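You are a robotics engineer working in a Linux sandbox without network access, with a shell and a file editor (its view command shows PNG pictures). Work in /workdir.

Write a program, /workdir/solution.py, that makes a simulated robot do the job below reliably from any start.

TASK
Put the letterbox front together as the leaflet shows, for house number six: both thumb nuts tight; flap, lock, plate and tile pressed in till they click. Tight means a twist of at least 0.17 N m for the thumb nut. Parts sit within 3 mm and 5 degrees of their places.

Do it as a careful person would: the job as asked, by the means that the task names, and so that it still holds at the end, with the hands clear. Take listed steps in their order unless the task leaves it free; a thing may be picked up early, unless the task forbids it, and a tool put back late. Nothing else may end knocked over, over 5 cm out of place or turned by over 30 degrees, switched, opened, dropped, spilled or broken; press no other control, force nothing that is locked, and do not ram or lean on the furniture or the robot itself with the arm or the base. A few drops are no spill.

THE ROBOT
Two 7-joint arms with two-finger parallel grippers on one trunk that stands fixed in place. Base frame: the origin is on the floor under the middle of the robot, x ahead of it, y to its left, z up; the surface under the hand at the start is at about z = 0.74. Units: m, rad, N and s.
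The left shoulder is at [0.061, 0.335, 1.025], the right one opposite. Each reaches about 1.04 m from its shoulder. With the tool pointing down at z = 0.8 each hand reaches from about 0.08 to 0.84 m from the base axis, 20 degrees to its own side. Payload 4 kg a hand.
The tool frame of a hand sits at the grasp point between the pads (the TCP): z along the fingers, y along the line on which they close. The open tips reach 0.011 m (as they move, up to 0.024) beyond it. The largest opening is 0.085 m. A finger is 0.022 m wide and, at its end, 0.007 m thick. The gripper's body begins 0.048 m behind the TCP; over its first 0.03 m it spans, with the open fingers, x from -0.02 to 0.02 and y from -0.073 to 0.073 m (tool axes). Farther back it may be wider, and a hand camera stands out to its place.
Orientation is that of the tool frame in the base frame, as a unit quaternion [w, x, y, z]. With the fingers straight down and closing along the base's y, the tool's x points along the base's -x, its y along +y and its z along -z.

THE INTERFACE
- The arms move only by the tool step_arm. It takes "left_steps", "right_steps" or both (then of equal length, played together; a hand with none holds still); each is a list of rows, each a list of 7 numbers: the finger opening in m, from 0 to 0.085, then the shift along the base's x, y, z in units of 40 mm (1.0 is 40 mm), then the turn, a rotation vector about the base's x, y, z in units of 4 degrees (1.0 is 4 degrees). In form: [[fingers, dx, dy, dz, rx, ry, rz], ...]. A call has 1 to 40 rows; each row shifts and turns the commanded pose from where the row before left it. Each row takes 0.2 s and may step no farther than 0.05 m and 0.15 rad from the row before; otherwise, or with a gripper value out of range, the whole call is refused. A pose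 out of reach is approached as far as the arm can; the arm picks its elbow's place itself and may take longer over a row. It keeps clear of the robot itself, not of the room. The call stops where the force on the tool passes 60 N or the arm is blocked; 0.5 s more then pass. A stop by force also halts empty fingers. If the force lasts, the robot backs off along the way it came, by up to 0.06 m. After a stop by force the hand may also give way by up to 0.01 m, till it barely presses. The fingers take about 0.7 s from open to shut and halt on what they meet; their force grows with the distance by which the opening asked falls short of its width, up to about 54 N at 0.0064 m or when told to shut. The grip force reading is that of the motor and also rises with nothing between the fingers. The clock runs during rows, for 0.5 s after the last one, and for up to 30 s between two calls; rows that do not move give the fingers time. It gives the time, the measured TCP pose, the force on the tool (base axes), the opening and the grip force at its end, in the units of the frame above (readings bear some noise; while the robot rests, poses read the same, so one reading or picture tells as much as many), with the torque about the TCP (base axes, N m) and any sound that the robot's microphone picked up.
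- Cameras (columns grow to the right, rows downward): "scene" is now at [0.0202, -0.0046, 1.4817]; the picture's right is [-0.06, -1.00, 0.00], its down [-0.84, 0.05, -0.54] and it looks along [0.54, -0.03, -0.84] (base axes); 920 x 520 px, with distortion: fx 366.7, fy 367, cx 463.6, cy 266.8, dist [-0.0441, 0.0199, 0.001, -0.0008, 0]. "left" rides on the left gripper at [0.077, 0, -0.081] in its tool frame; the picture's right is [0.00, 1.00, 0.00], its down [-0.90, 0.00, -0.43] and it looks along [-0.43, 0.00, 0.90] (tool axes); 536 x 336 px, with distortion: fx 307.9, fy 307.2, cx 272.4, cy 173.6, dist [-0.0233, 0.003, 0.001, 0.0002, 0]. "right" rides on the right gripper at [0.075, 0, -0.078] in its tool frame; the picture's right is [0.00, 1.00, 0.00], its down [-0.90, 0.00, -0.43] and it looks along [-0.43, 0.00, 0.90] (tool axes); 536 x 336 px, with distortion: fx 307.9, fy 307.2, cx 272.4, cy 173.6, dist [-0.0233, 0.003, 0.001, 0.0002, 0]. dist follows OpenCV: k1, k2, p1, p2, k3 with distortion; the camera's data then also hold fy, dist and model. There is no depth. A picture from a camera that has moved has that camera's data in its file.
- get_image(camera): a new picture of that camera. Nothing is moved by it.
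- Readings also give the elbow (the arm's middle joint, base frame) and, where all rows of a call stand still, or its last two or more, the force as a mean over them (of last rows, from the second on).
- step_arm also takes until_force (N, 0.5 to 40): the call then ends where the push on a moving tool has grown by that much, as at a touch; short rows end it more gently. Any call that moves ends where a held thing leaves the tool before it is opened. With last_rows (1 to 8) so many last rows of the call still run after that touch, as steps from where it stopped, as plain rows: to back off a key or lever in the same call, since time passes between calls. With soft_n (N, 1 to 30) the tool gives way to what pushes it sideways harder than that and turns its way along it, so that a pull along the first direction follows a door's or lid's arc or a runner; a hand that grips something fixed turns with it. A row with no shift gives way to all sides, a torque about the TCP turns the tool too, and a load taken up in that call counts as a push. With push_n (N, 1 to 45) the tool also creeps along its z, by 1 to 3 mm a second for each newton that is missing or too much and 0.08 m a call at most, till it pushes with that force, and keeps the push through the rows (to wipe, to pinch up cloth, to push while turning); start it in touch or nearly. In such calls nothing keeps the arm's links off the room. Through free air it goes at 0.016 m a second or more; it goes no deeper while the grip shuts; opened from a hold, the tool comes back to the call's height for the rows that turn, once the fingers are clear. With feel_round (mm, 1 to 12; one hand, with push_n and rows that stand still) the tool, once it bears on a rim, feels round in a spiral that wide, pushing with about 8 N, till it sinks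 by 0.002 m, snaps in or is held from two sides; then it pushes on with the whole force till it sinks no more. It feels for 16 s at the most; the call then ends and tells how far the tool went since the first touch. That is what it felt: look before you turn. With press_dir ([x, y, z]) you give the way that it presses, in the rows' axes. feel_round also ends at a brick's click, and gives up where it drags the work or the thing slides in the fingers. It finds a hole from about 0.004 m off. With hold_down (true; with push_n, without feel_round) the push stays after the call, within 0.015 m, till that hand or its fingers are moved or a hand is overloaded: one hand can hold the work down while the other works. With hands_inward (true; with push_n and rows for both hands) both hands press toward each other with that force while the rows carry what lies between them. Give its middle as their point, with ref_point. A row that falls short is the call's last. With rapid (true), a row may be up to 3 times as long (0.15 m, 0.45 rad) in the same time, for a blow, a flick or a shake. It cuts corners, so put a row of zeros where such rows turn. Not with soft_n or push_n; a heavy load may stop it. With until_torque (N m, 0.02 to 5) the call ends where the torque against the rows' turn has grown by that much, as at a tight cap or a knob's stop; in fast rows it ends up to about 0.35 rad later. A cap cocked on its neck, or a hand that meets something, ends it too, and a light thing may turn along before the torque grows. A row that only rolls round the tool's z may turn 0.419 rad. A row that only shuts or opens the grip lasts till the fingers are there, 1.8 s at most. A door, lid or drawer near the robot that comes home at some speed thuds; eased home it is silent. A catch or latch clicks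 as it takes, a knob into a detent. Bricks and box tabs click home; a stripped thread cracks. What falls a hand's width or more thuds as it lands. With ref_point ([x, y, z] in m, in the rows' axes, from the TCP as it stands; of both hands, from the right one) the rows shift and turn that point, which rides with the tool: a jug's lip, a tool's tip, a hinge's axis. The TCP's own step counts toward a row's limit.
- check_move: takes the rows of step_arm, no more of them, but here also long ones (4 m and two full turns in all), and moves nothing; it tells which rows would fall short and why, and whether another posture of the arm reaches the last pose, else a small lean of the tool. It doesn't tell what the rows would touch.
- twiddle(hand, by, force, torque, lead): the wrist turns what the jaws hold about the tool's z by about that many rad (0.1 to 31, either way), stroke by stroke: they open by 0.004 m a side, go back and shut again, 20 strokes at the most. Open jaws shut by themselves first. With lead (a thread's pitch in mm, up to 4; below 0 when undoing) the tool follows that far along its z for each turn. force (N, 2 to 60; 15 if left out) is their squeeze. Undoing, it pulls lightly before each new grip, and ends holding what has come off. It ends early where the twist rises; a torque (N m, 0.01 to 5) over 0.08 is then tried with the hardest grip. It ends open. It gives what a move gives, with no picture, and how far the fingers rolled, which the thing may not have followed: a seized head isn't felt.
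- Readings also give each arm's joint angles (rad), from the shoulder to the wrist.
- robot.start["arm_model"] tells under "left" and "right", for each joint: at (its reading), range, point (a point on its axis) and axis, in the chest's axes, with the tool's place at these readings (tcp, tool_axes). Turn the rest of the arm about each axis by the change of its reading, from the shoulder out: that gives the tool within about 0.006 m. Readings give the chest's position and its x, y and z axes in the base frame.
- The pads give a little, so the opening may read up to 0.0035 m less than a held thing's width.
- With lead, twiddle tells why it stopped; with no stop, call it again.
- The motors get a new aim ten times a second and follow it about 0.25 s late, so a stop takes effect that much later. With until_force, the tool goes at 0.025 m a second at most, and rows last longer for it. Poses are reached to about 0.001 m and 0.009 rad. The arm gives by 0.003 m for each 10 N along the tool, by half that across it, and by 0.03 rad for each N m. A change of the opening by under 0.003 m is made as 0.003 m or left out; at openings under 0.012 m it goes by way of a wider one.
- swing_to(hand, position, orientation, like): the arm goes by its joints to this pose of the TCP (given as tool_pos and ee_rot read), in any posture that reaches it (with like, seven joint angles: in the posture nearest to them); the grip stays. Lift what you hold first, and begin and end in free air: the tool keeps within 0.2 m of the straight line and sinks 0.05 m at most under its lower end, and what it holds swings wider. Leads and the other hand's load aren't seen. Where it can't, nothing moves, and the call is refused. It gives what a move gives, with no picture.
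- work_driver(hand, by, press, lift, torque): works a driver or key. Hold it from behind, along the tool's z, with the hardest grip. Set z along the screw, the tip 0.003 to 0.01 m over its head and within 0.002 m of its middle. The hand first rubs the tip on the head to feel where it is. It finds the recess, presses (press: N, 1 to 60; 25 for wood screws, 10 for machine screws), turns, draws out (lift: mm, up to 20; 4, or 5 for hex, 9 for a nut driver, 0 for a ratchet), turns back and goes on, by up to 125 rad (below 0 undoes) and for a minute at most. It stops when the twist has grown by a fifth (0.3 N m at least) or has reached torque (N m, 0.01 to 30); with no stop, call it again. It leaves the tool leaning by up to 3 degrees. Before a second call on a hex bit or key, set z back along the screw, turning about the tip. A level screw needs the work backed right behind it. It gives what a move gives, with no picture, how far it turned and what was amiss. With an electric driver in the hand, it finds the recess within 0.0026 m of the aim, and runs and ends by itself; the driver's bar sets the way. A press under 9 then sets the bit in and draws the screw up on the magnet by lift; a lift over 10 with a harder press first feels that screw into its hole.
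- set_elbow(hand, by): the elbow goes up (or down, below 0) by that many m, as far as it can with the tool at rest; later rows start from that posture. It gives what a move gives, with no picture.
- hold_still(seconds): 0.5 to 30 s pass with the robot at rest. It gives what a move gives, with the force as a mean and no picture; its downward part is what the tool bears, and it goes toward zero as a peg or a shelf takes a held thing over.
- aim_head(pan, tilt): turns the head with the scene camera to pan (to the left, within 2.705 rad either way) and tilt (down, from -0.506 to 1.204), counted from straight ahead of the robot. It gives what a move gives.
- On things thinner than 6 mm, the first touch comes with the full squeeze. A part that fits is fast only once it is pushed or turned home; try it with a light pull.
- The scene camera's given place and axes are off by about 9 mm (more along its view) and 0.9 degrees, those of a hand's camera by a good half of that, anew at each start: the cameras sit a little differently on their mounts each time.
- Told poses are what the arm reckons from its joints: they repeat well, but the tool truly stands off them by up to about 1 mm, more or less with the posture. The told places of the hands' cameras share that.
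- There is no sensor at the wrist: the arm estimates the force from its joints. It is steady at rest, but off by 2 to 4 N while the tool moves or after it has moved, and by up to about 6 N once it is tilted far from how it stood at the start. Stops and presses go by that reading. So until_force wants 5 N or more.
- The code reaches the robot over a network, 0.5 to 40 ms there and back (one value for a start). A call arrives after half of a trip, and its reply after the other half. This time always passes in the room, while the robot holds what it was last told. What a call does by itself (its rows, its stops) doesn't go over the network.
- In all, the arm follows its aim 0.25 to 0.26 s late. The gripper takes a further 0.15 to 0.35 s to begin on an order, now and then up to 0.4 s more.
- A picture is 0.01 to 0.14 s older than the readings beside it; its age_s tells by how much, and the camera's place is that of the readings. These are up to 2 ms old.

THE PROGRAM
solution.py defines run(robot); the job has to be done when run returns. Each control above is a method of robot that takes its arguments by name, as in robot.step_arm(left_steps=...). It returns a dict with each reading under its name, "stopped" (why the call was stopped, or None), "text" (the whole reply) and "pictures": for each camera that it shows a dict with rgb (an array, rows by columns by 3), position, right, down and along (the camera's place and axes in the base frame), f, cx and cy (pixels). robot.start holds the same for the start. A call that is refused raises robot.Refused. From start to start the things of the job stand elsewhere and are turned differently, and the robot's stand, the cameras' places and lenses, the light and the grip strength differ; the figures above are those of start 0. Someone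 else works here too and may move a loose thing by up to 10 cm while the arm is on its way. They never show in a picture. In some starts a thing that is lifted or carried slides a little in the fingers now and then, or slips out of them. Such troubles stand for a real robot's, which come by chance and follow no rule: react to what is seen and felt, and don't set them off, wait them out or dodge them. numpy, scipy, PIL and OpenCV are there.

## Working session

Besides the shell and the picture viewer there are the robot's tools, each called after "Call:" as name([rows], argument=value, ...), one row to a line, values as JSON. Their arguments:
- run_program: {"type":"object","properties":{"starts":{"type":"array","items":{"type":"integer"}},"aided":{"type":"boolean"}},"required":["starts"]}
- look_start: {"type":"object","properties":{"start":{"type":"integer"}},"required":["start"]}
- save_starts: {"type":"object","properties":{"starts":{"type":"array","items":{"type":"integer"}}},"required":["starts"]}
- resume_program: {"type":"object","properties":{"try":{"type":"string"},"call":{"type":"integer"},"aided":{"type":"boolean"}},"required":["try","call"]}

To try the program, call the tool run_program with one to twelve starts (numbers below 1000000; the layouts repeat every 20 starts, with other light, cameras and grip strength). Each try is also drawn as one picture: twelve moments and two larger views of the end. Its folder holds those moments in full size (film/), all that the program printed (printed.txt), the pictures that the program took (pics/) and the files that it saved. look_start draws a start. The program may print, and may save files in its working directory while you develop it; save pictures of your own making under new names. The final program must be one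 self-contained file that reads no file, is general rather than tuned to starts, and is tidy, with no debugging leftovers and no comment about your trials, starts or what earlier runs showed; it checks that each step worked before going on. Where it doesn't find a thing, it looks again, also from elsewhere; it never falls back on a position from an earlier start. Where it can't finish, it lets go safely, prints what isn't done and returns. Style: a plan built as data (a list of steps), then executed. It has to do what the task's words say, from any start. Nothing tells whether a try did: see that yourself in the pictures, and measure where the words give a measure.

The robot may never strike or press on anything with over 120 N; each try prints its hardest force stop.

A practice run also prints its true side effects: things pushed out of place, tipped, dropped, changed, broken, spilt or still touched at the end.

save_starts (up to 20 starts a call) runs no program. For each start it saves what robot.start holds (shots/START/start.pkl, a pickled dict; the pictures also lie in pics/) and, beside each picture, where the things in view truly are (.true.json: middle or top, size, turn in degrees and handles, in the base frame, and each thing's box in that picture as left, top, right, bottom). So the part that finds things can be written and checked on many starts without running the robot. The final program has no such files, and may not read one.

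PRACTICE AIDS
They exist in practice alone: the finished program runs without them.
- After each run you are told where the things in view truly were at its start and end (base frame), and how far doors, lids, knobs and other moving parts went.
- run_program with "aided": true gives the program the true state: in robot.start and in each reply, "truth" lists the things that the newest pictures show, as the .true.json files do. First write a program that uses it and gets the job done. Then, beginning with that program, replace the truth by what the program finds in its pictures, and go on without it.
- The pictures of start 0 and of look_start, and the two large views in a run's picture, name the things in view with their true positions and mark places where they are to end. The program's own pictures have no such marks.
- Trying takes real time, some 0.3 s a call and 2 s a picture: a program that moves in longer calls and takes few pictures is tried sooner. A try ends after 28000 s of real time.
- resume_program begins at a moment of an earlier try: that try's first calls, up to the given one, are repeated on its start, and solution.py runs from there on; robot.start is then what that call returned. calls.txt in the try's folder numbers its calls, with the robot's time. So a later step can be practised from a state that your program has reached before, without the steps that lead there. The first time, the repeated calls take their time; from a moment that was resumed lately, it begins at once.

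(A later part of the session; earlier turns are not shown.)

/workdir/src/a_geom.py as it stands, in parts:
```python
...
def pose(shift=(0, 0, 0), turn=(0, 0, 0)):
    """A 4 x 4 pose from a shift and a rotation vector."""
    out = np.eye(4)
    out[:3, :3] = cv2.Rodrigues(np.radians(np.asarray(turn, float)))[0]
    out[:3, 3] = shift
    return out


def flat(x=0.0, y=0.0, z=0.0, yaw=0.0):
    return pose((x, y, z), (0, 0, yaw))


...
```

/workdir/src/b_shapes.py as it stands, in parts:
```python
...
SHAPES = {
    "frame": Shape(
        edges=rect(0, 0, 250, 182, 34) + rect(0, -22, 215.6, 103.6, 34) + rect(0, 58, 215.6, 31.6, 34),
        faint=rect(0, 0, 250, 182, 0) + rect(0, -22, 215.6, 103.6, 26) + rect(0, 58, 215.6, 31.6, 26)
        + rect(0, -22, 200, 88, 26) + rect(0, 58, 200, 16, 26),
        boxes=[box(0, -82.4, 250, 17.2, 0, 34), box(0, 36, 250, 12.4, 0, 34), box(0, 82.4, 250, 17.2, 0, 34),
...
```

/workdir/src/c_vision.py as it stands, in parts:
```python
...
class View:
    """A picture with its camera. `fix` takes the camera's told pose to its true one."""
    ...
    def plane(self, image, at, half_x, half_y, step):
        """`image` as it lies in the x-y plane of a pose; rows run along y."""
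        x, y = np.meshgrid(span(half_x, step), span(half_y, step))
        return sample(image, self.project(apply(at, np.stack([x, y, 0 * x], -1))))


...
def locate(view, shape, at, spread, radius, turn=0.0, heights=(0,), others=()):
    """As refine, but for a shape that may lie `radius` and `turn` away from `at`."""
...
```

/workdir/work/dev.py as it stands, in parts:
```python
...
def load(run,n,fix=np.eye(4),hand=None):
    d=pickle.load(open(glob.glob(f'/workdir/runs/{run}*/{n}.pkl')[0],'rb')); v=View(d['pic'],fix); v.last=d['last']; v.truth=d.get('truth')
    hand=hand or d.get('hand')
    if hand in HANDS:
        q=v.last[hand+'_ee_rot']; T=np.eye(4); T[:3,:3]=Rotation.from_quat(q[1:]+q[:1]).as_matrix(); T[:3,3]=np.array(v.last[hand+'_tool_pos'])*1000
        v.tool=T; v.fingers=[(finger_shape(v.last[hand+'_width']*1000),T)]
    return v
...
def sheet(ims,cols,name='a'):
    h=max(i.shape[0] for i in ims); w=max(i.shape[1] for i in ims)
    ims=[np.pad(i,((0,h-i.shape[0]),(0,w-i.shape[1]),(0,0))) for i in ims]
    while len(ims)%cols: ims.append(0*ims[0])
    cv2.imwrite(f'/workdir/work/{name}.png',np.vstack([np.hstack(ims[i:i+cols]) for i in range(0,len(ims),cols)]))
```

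View /workdir/work/a.png

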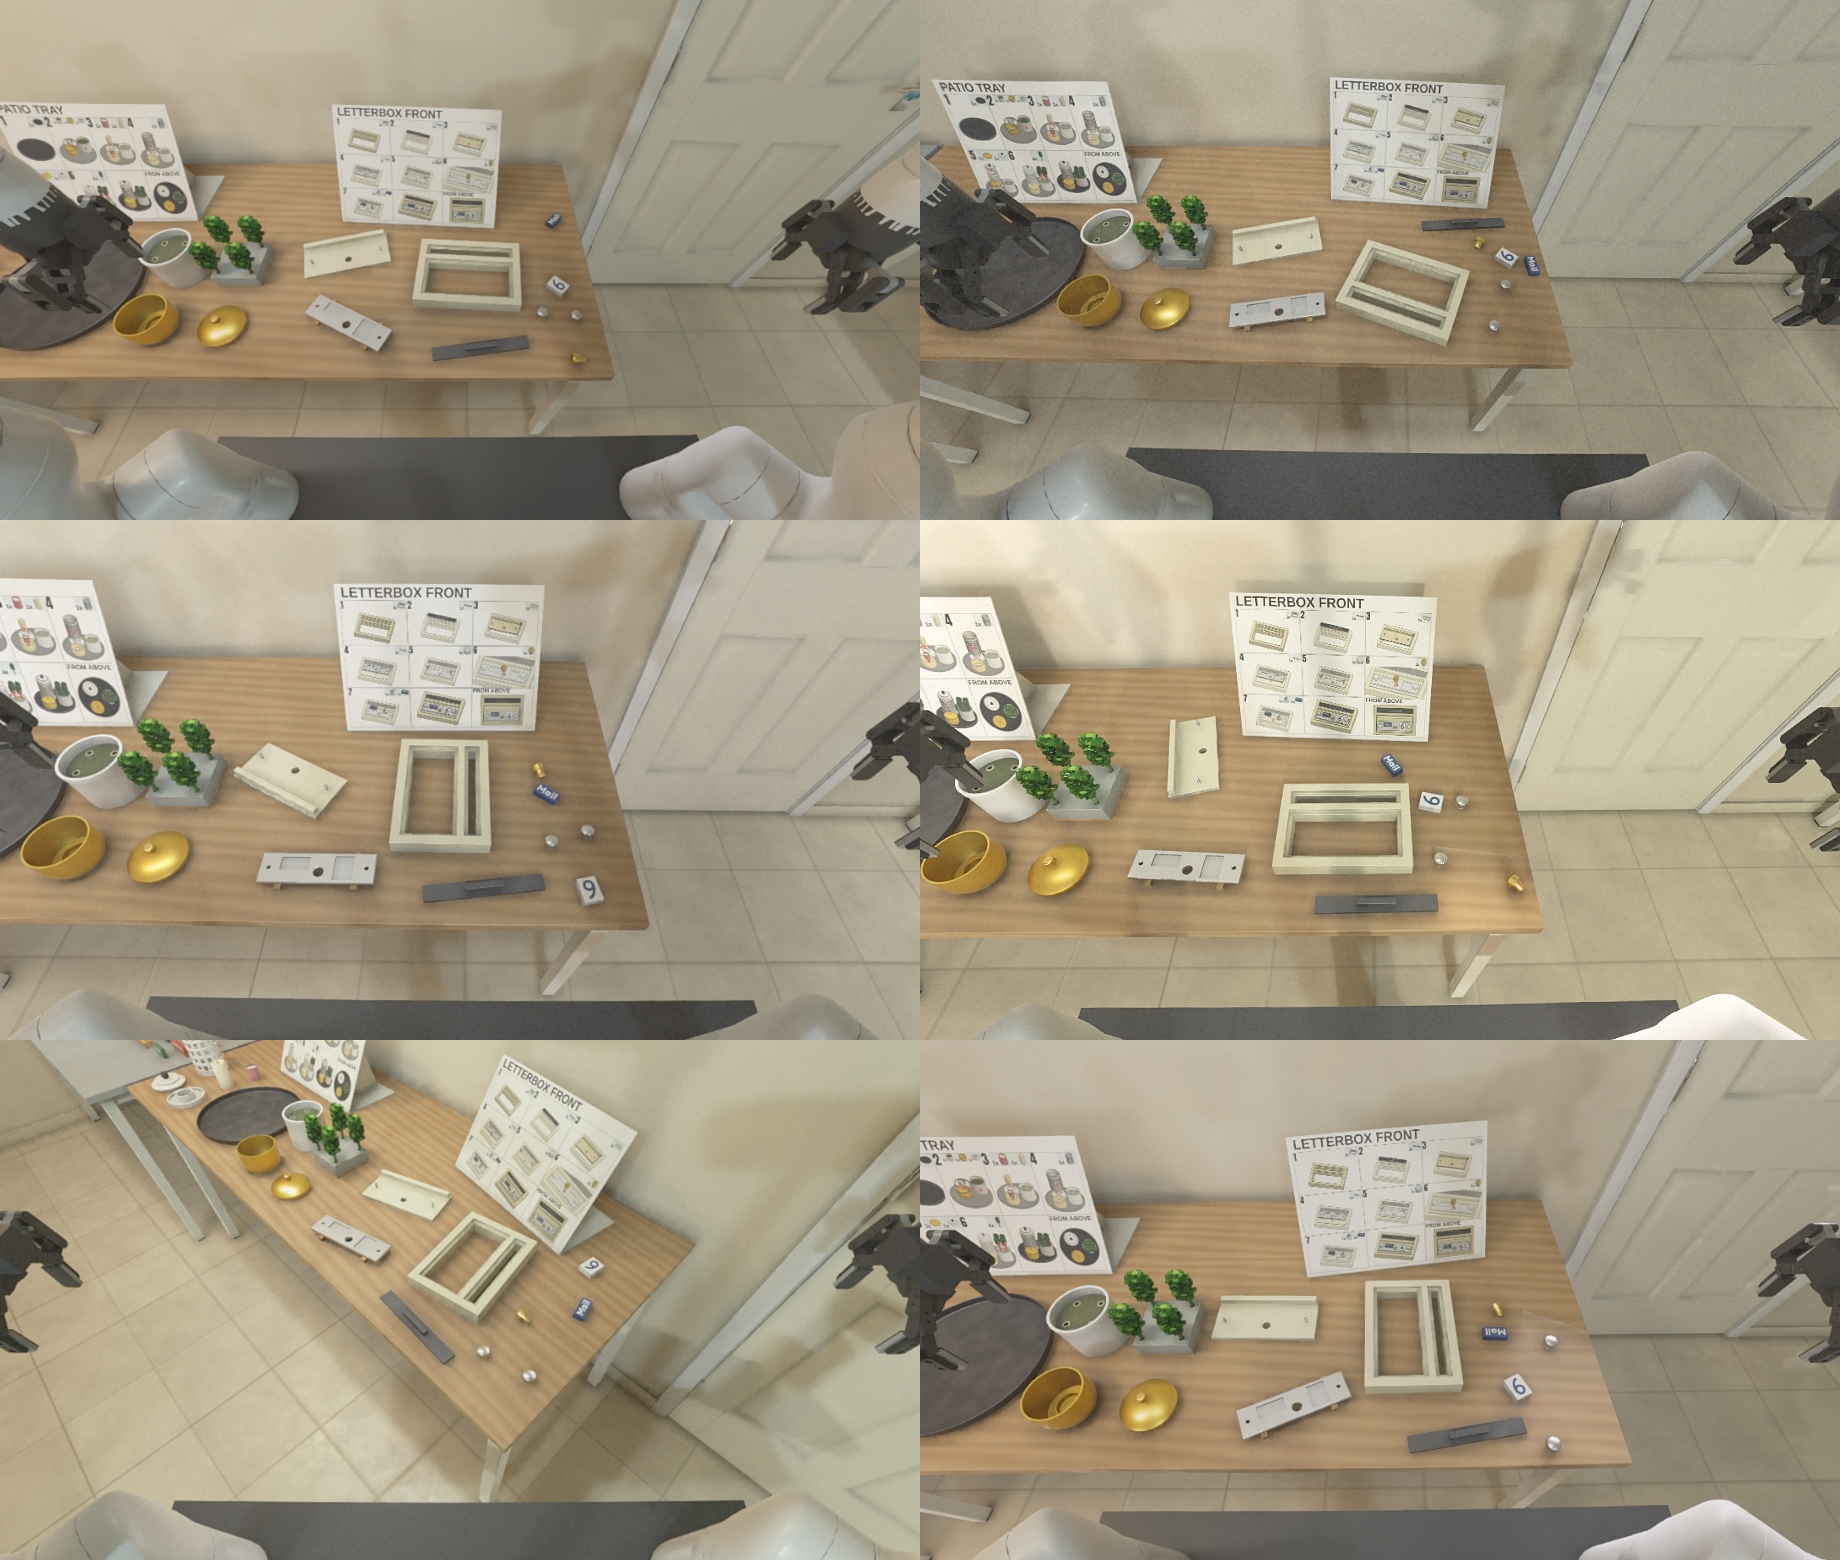

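```bash
cd /workdir && cat > work/data.py <<'E'
exec(open('/workdir/work/dev.py').read())
import json
NAMES={'letterbox frame':'frame','letterbox hatch':'hatch','face panel':'panel','slot flap':'flap','thumb nut':'nut','lock barrel':'lock','mail plate':'plate','number tile':'tile','letterbox leaflet':'leaflet'}
def truth_of(t):
    out={}
    for x in t:
        if x['name'] in NAMES:
            n=NAMES[x['name']]; out.setdefault(n,[]).append(flat(x['centre'][0]*1000,x['centre'][1]*1000,752 if n=='panel' else 740,x['yaw']))
    return out
def scenes(which='all'):
    out=[]
    if which!='shots':
        for n in range(20,30):
            v=load(f'015_start{n}','p005'); out.append((n,v,truth_of(v.truth)))
    if which!='parked':
        for n in range(20):
            s=pickle.load(open(f'/workdir/shots/{n}/start.pkl','rb')); t=json.load(open(glob.glob(f'/workdir/shots/{n}/pics/*scene*.true.json')[0]))
            t=t if isinstance(t,list) else t.get('things',t)
            out.append((n,View(s['pictures']['scene']),truth_of(t)))
    return out
E
cat > work/t8.py <<'E'
exec(open('/workdir/work/data.py').read())
def feats(v):
    l=np.log(cv2.GaussianBlur(v.rgb,(0,0),.6)+8); f=np.dstack([l.mean(2),l[...,0]-l[...,1],l[...,1]-l[...,2]])
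    p=v.plane(f,flat(500,50,740),280,380,8).reshape(-1,3); red=p[:,1]; w=np.median(p[(red>np.percentile(red,60))&(red<np.percentile(red,90))],0)
    return f-w,w
for n,v,t in scenes('parked'):
    f,w=feats(v); 
    F,s=locate(v,SHAPES['frame'],t['frame'][0],(5,5,1,.2,.2,3),45,3); d=F[:3,3]-t['frame'][0][:3,3]
    line_=f'{n} f{v.focus[0]:.0f} w{w} d{d[:2]} '
    for name,z,hx,hy,oy in (('frame',34,100,3,-82),('hatch',8,90,25,0),('panel',8,90,20,0),('flap',7,90,8,0),('tile',15,12,18,0),('plate',15,20,8,0),('nut',18,5,5,0),('lock',14,8,5,0)):
        if name in t: p=v.plane(f,pose(d)@t[name][0]@flat(0,oy,z),hx,hy,2).reshape(-1,3); line_+=f'{name[:3]}{np.median(p,0)}'
    print(line_.replace('  ',' ').replace('0.','.'))
ims=[]
for n,v,t in scenes('parked')[:6]:
    f,w=feats(v); o=v.plane(f,flat(580,50,745,-90),600,420,2)[::-1]; ims.append(np.clip(128+o*np.array([120,400,300]),0,255).astype(np.uint8))
sheet(ims,3)
E
python3 work/t8.py
```

```text
20 f368 w[4.58 .25 .38] d[-7.88 12.35] fra[ .47 -.21 -.19]hat[ .59 -.19 -.2 ]pan[ .48 -.21 -.31]fla[-.42 -.23 -.36]til[ .28 -.24 -.34]pla[-.01 -.23 -.38]nut[ .11 -.21 -.26]loc[-.24 -.04 .29]
21 f384 w[4.65 .22 .36] d[-1.71 -9.31] fra[ .52 -.19 -.17]hat[ .55 -.19 -.18]pan[ .44 -.22 -.32]fla[-.57 -.22 -.33]til[ .29 -.25 -.38]pla[ .07 -.27 -.43]nut[ .09 -.2 -.25]loc[-.09 -.  .31]
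22 f339 w[4.61 .21 .37] d[-4.41 .89] fra[ .13 -.17 -.13]hat[ .61 -.19 -.19]pan[ .46 -.22 -.33]fla[-.23 -.2 -.33]til[ .15 -.21 -.27]pla[-.66 -.28 -.56]nut[ .01 -.12 -.22]loc[-.45 .07 .26]
23 f444 w[4.66 .22 .36] d[-8.71 13.46] fra[ .54 -.19 -.16]hat[ .59 -.19 -.17]pan[ .5 -.21 -.3 ]fla[-.41 -.22 -.34]til[ .22 -.22 -.31]pla[ .14 -.26 -.44]nut[ .2 -.18 -.24]loc[ .25 -.04 .3 ]
24 f445 w[4.73 .23 .42] d[-22.57  8.51] fra[ .5 -.2 -.19]hat[ .52 -.19 -.19]pan[ .45 -.2 -.32]fla[-.38 -.22 -.36]til[ .48 -.25 -.4 ]pla[ .23 -.26 -.44]nut[ .31 -.19 -.27]loc[ .23 -.04 .23]
25 f424 w[4.79 .22 .39] d[-13.86 -13.46] fra[ .5 -.2 -.19]hat[ .57 -.21 -.2 ]pan[ .43 -.2 -.3 ]fla[-.32 -.23 -.35]til[ .37 -.25 -.38]pla[ .15 -.28 -.46]nut[ .21 -.21 -.29]loc[-.  -.  .34]
26 f426 w[4.79 .21 .38] d[6.45 7.86] fra[ .49 -.18 -.17]hat[ .54 -.19 -.2 ]pan[ .44 -.18 -.28]fla[-.31 -.19 -.31]til[ .33 -.23 -.35]pla[ .17 -.25 -.41]nut[ .36 -.19 -.28]loc[ .22 -.1  .11]
27 f366 w[4.66 .21 .38] d[ 2.1 17.39] fra[ .59 -.2 -.22]hat[ .57 -.2 -.21]pan[ .6 -.23 -.35]fla[-.27 -.24 -.37]til[ .3 -.25 -.38]pla[-.04 -.26 -.46]nut[ .54 -.22 -.35]loc[ .1 -.07 .22]
28 f420 w[4.71 .24 .38] d[-13.49 -.07] fra[ .45 -.2 -.21]hat[ .48 -.19 -.2 ]pan[ .43 -.22 -.32]fla[-.39 -.23 -.37]til[ .46 -.24 -.4 ]pla[ .02 -.27 -.46]nut[ .32 -.22 -.34]loc[ .15 -.08 .17]
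29 f334 w[4.67 .19 .33] d[ 3.67 -.57] fra[ .41 -.19 -.16]hat[ .57 -.19 -.16]pan[ .44 -.21 -.29]fla[-.29 -.2 -.32]til[ .33 -.22 -.3 ]pla[-.14 -.27 -.56]nut[-.09 -.09 -.15]loc[-.24 .03 .16]
```

View /workdir/work/a.png

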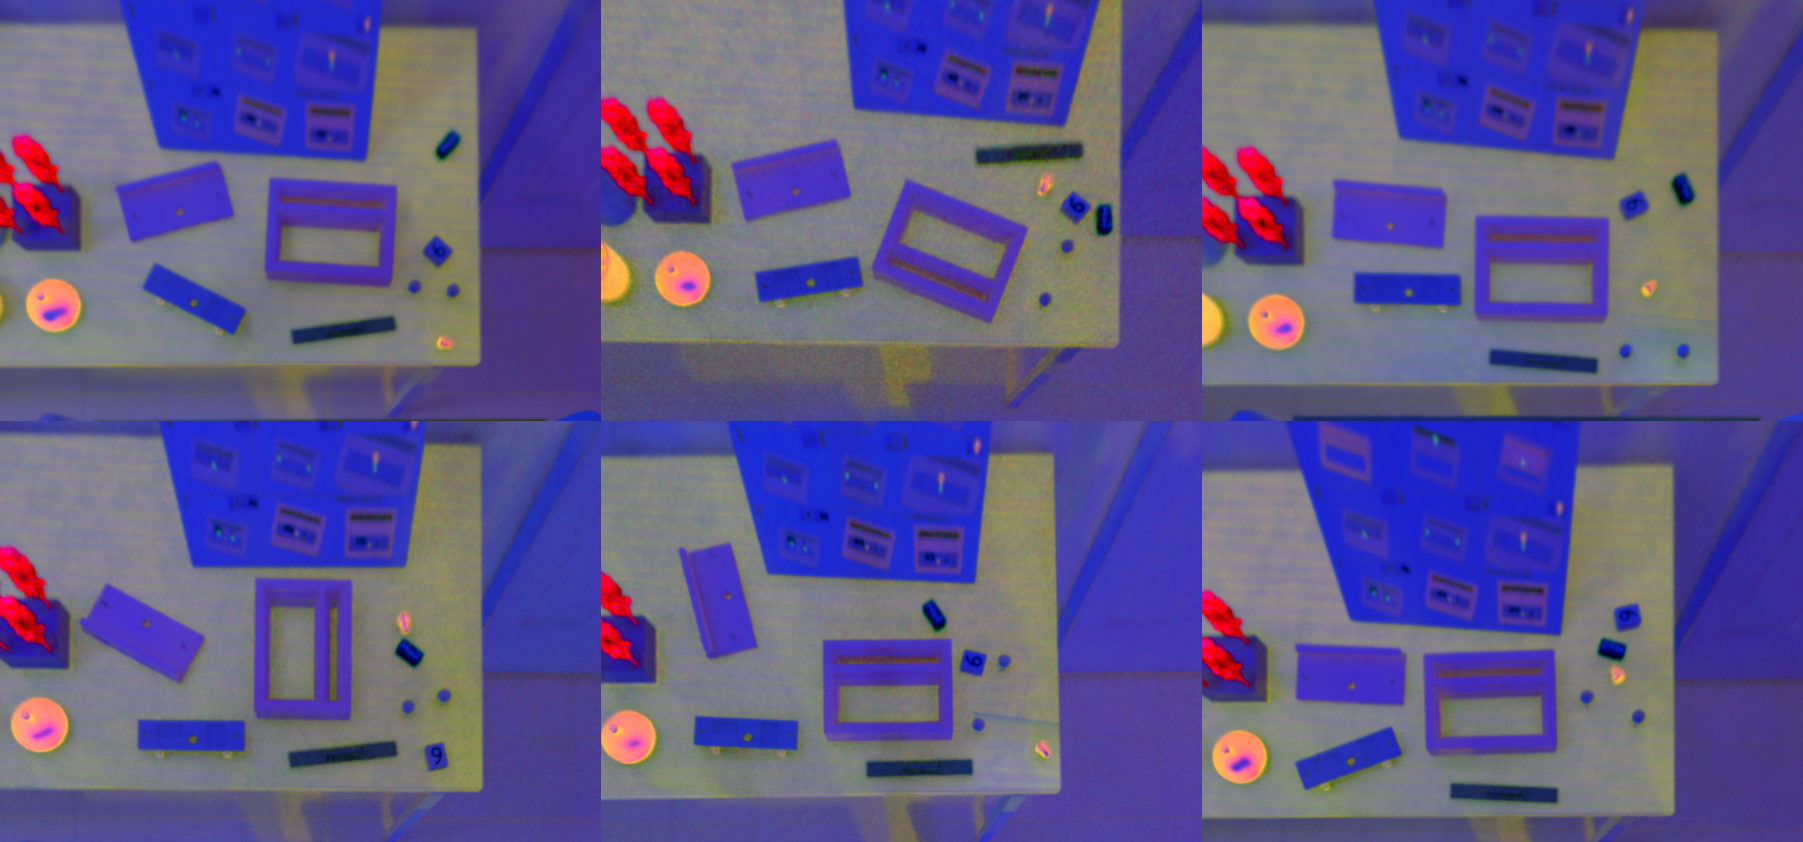

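```bash
cd /workdir; ls; ls src work runs; wc -l src/*.py work/*.py; cat src/a_geom.py src/b_shapes.py
```

```text
__pycache__
pics
runs
shots
solution.py
src
start0
work
runs:
002_start1
003_start0
004_start0
005_start0
006_start0
007_start0
008_start0
009_start0
010_start0
011_start0
012_start0
013_start0
014_start0
015_start20
015_start21
015_start22
015_start23
015_start24
015_start25
015_start26
015_start27
015_start28
015_start29

src:
a_geom.py
b_shapes.py
c_vision.py
e_arm.py

work:
a.png
b.png
base.py
c.png
cal_frame.npy
cal_r.npy
cal_rframe.npy
d.png
data.py
dbg.py
dev.py
dims.py
fix0_left.npy
fix0_right.npy
m0.png
m1.png
m2.png
m3.png
m4.png
meas.py
meas2.py
meas3.py
meas4.py
mk.sh
pv.py
t1.py
t2.py
t3.py
t4.py
t5.py
t6.py
t7.py
t8.py
v0.py
x1.py
x2.py
x3.py
x_common.py
   61 src/a_geom.py
   94 src/b_shapes.py
  238 src/c_vision.py
  131 src/e_arm.py
   39 work/base.py
   20 work/data.py
   22 work/dbg.py
   26 work/dev.py
   32 work/dims.py
   14 work/meas.py
   14 work/meas2.py
   14 work/meas3.py
   24 work/meas4.py
    5 work/pv.py
   19 work/t1.py
   10 work/t2.py
    7 work/t3.py
   14 work/t4.py
    8 work/t5.py
   35 work/t6.py
    5 work/t7.py
   16 work/t8.py
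   60 work/v0.py
   22 work/x1.py
   22 work/x2.py
    7 work/x3.py
   51 work/x_common.py
 1010 total
import copy
import itertools
from dataclasses import dataclass, field

import cv2
import numpy as np
from numpy.linalg import inv, norm
from scipy.spatial.transform import Rotation

TABLE = 740.0
HANDS = ("left", "right")


# ---------------------------------------------------------------- poses

def pose(shift=(0, 0, 0), turn=(0, 0, 0)):
    """A 4 x 4 pose from a shift and a rotation vector."""
    out = np.eye(4)
    out[:3, :3] = cv2.Rodrigues(np.radians(np.asarray(turn, float)))[0]
    out[:3, 3] = shift
    return out


def flat(x=0.0, y=0.0, z=0.0, yaw=0.0):
    return pose((x, y, z), (0, 0, yaw))


def raised(at, height):
    return flat(z=height) @ at


def apply(at, points):
    return np.asarray(points, float) @ at[:3, :3].T + at[:3, 3]


def turn_of(at):
    return np.degrees(Rotation.from_matrix(at[:3, :3]).as_rotvec())


def yaw_of(at):
    """The heading of a pose, read from its y axis so that a lean about y leaves it alone."""
    return np.degrees(np.arctan2(-at[0, 1], at[1, 1]))


def tilt_of(at):
    return np.degrees(np.arccos(np.clip(at[2, 2], -1, 1)))


def wrap(angle, period=360.0):
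    return (angle + period / 2) % period - period / 2


def unit(vectors):
    return vectors / np.maximum(norm(vectors, axis=-1, keepdims=True), 1e-9)


def span(half, step):
    return np.arange(-int(half / step), int(half / step) + 1) * float(step)


DOWN = pose(turn=(0, 180, 0))


# ---------------------------------------------------------------- the shapes of the parts

def line(start, end, step=4.0):
    """Points along an edge, each with the edge's direction."""
    start, end = np.array(start, float), np.array(end, float)
    length = norm(end - start)
    along = np.linspace(1.5, length - 1.5, max(2, int(length / step)))
    way = (end - start) / length
    return np.hstack([start + along[:, None] * way, np.tile(way, (len(along), 1))])


def rect(x, y, length, width, z, step=4.0):
    corners = [(x + i * length / 2, y + j * width / 2, z) for i, j in ((-1, -1), (1, -1), (1, 1), (-1, 1))]
    return [line(corners[i - 1], corners[i], step) for i in range(4)]


def ring(x, y, across, z, count=24):
    angle = np.arange(count) * 2 * np.pi / count
    cos, sin, nil = np.cos(angle), np.sin(angle), np.zeros(count)
    return [np.c_[x + across / 2 * cos, y + across / 2 * sin, z + nil, -sin, cos, nil]]


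def box(x, y, length, width, low, high):
    return [(x - length / 2, y - width / 2, low), (x + length / 2, y + width / 2, high)]


def turned(*profile):
    """Points all over a convex body that is round about z; `profile` lists diameters with their heights."""
    return np.vstack([ring(0, 0, across, z, 48)[0][:, :3] for across, z in profile])


def block_edges(length, width, height, step):
    uprights = [line((i * length / 2, j * width / 2, 0), (i * length / 2, j * width / 2, height), step)
                for i in (-1, 1) for j in (-1, 1)]
    return rect(0, 0, length, width, height, step) + rect(0, 0, length, width, 0, step) + uprights


@dataclass
class Shape:
    """A thing in its own frame: x along it, y up the leaflet's picture, z = 0 at its underside."""
    edges: list = field(default_factory=list)
    bodies: list = field(default_factory=list)  # convex bodies that show only their outline
    boxes: list = field(default_factory=list)
    posts: list = field(default_factory=list)   # upright cylinders: x, y, diameter, low, high
    faint: list = field(default_factory=list)   # edges that only disturb their neighbours


STUDS = [(-86, -12, 5, 8, 26), (86, -12, 5, 8, 26)]
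LOCK = [turned((22.5, 16.5), (22.5, 27.3), (21.5, 28.5), (19, 29)), turned((11, 0), (14.5, 0.8), (16, 2.5), (16, 16.5))]
LOCK_LIES = pose((0, 0, 10.6), (0, -77, 0)) @ flat(z=-14.5)
SHAPES = {
    "frame": Shape(
        edges=rect(0, 0, 250, 182, 34) + rect(0, -22, 215.6, 103.6, 34) + rect(0, 58, 215.6, 31.6, 34),
        faint=rect(0, 0, 250, 182, 0) + rect(0, -22, 215.6, 103.6, 26) + rect(0, 58, 215.6, 31.6, 26)
        + rect(0, -22, 200, 88, 26) + rect(0, 58, 200, 16, 26),
        boxes=[box(0, -82.4, 250, 17.2, 0, 34), box(0, 36, 250, 12.4, 0, 34), box(0, 82.4, 250, 17.2, 0, 34),
               box(-116.4, 0, 17.2, 182, 0, 34), box(116.4, 0, 17.2, 182, 0, 34)]),
    "flap": Shape(
        edges=rect(0, 0, 214, 30, 7, 3) + rect(0, 0, 68.5, 12, 21, 2),
        faint=rect(0, 0, 214, 30, 0) + rect(0, 0, 70, 12, 7),
        boxes=[box(0, 0, 214, 30, 0, 7), box(0, 0, 68.5, 12, 7, 21)]),
    "hatch": Shape(
        edges=rect(0, 0, 214.6, 102.4, 8.7, 3) + ring(3, -20, 17, 8.7),
        faint=rect(0, 0, 214, 102, 0) + rect(0, 42, 208, 12, 23),
        boxes=[box(0, 0, 214, 102, 0, 8.7), box(0, 42, 208, 12, 8, 23)],
        posts=STUDS),
    "panel": Shape(
        edges=rect(0, 0, 201.4, 55.4, 8) + ring(3, -8, 18.7, 8) + ring(-86, 0, 7.2, 8, 12) + ring(86, 0, 7.2, 8, 12)
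        + rect(-41, 8, 50.8, 24.8, 8, 3) + rect(46, 0, 34.8, 44.8, 8, 3),
        faint=rect(0, 0, 202, 56, 0),
        boxes=[box(0, 0, 201.4, 55.4, 0, 8)]),
    "nut": Shape(bodies=[turned((24.3, 17.5), (21, 18.7), (12, 20))], posts=[(0, 0, 24, 0, 17)]),
    "lock": Shape(bodies=LOCK),
    "lying lock": Shape(bodies=[apply(LOCK_LIES, body) for body in LOCK]),
    "plate": Shape(edges=block_edges(50, 24, 15, 2), boxes=[box(0, 0, 50, 24, 0, 15)]),
    "tile": Shape(edges=block_edges(34, 44, 15, 2), boxes=[box(0, 0, 34, 44, 0, 15)]),
}


def tip_reach(width):
    """How far the finger tips stand beyond the TCP at an opening."""
    return np.sqrt(57.15 ** 2 - (width / 2 - 4.9) ** 2) - 32.9


def finger_shape(width):
    tip, inner = tip_reach(width), width / 2
    boxes = []
    for side in (-1, 1):
        boxes += [box(0, side * (inner + 3.7), 24, 9, tip - 40, tip + 1),
                  box(0, side * (inner + 9), 20, 16, tip - 45, tip - 5),
                  box(0, side * (inner + 18), 40, 44, -70, tip - 34)]
    return Shape(edges=[], boxes=boxes)
```

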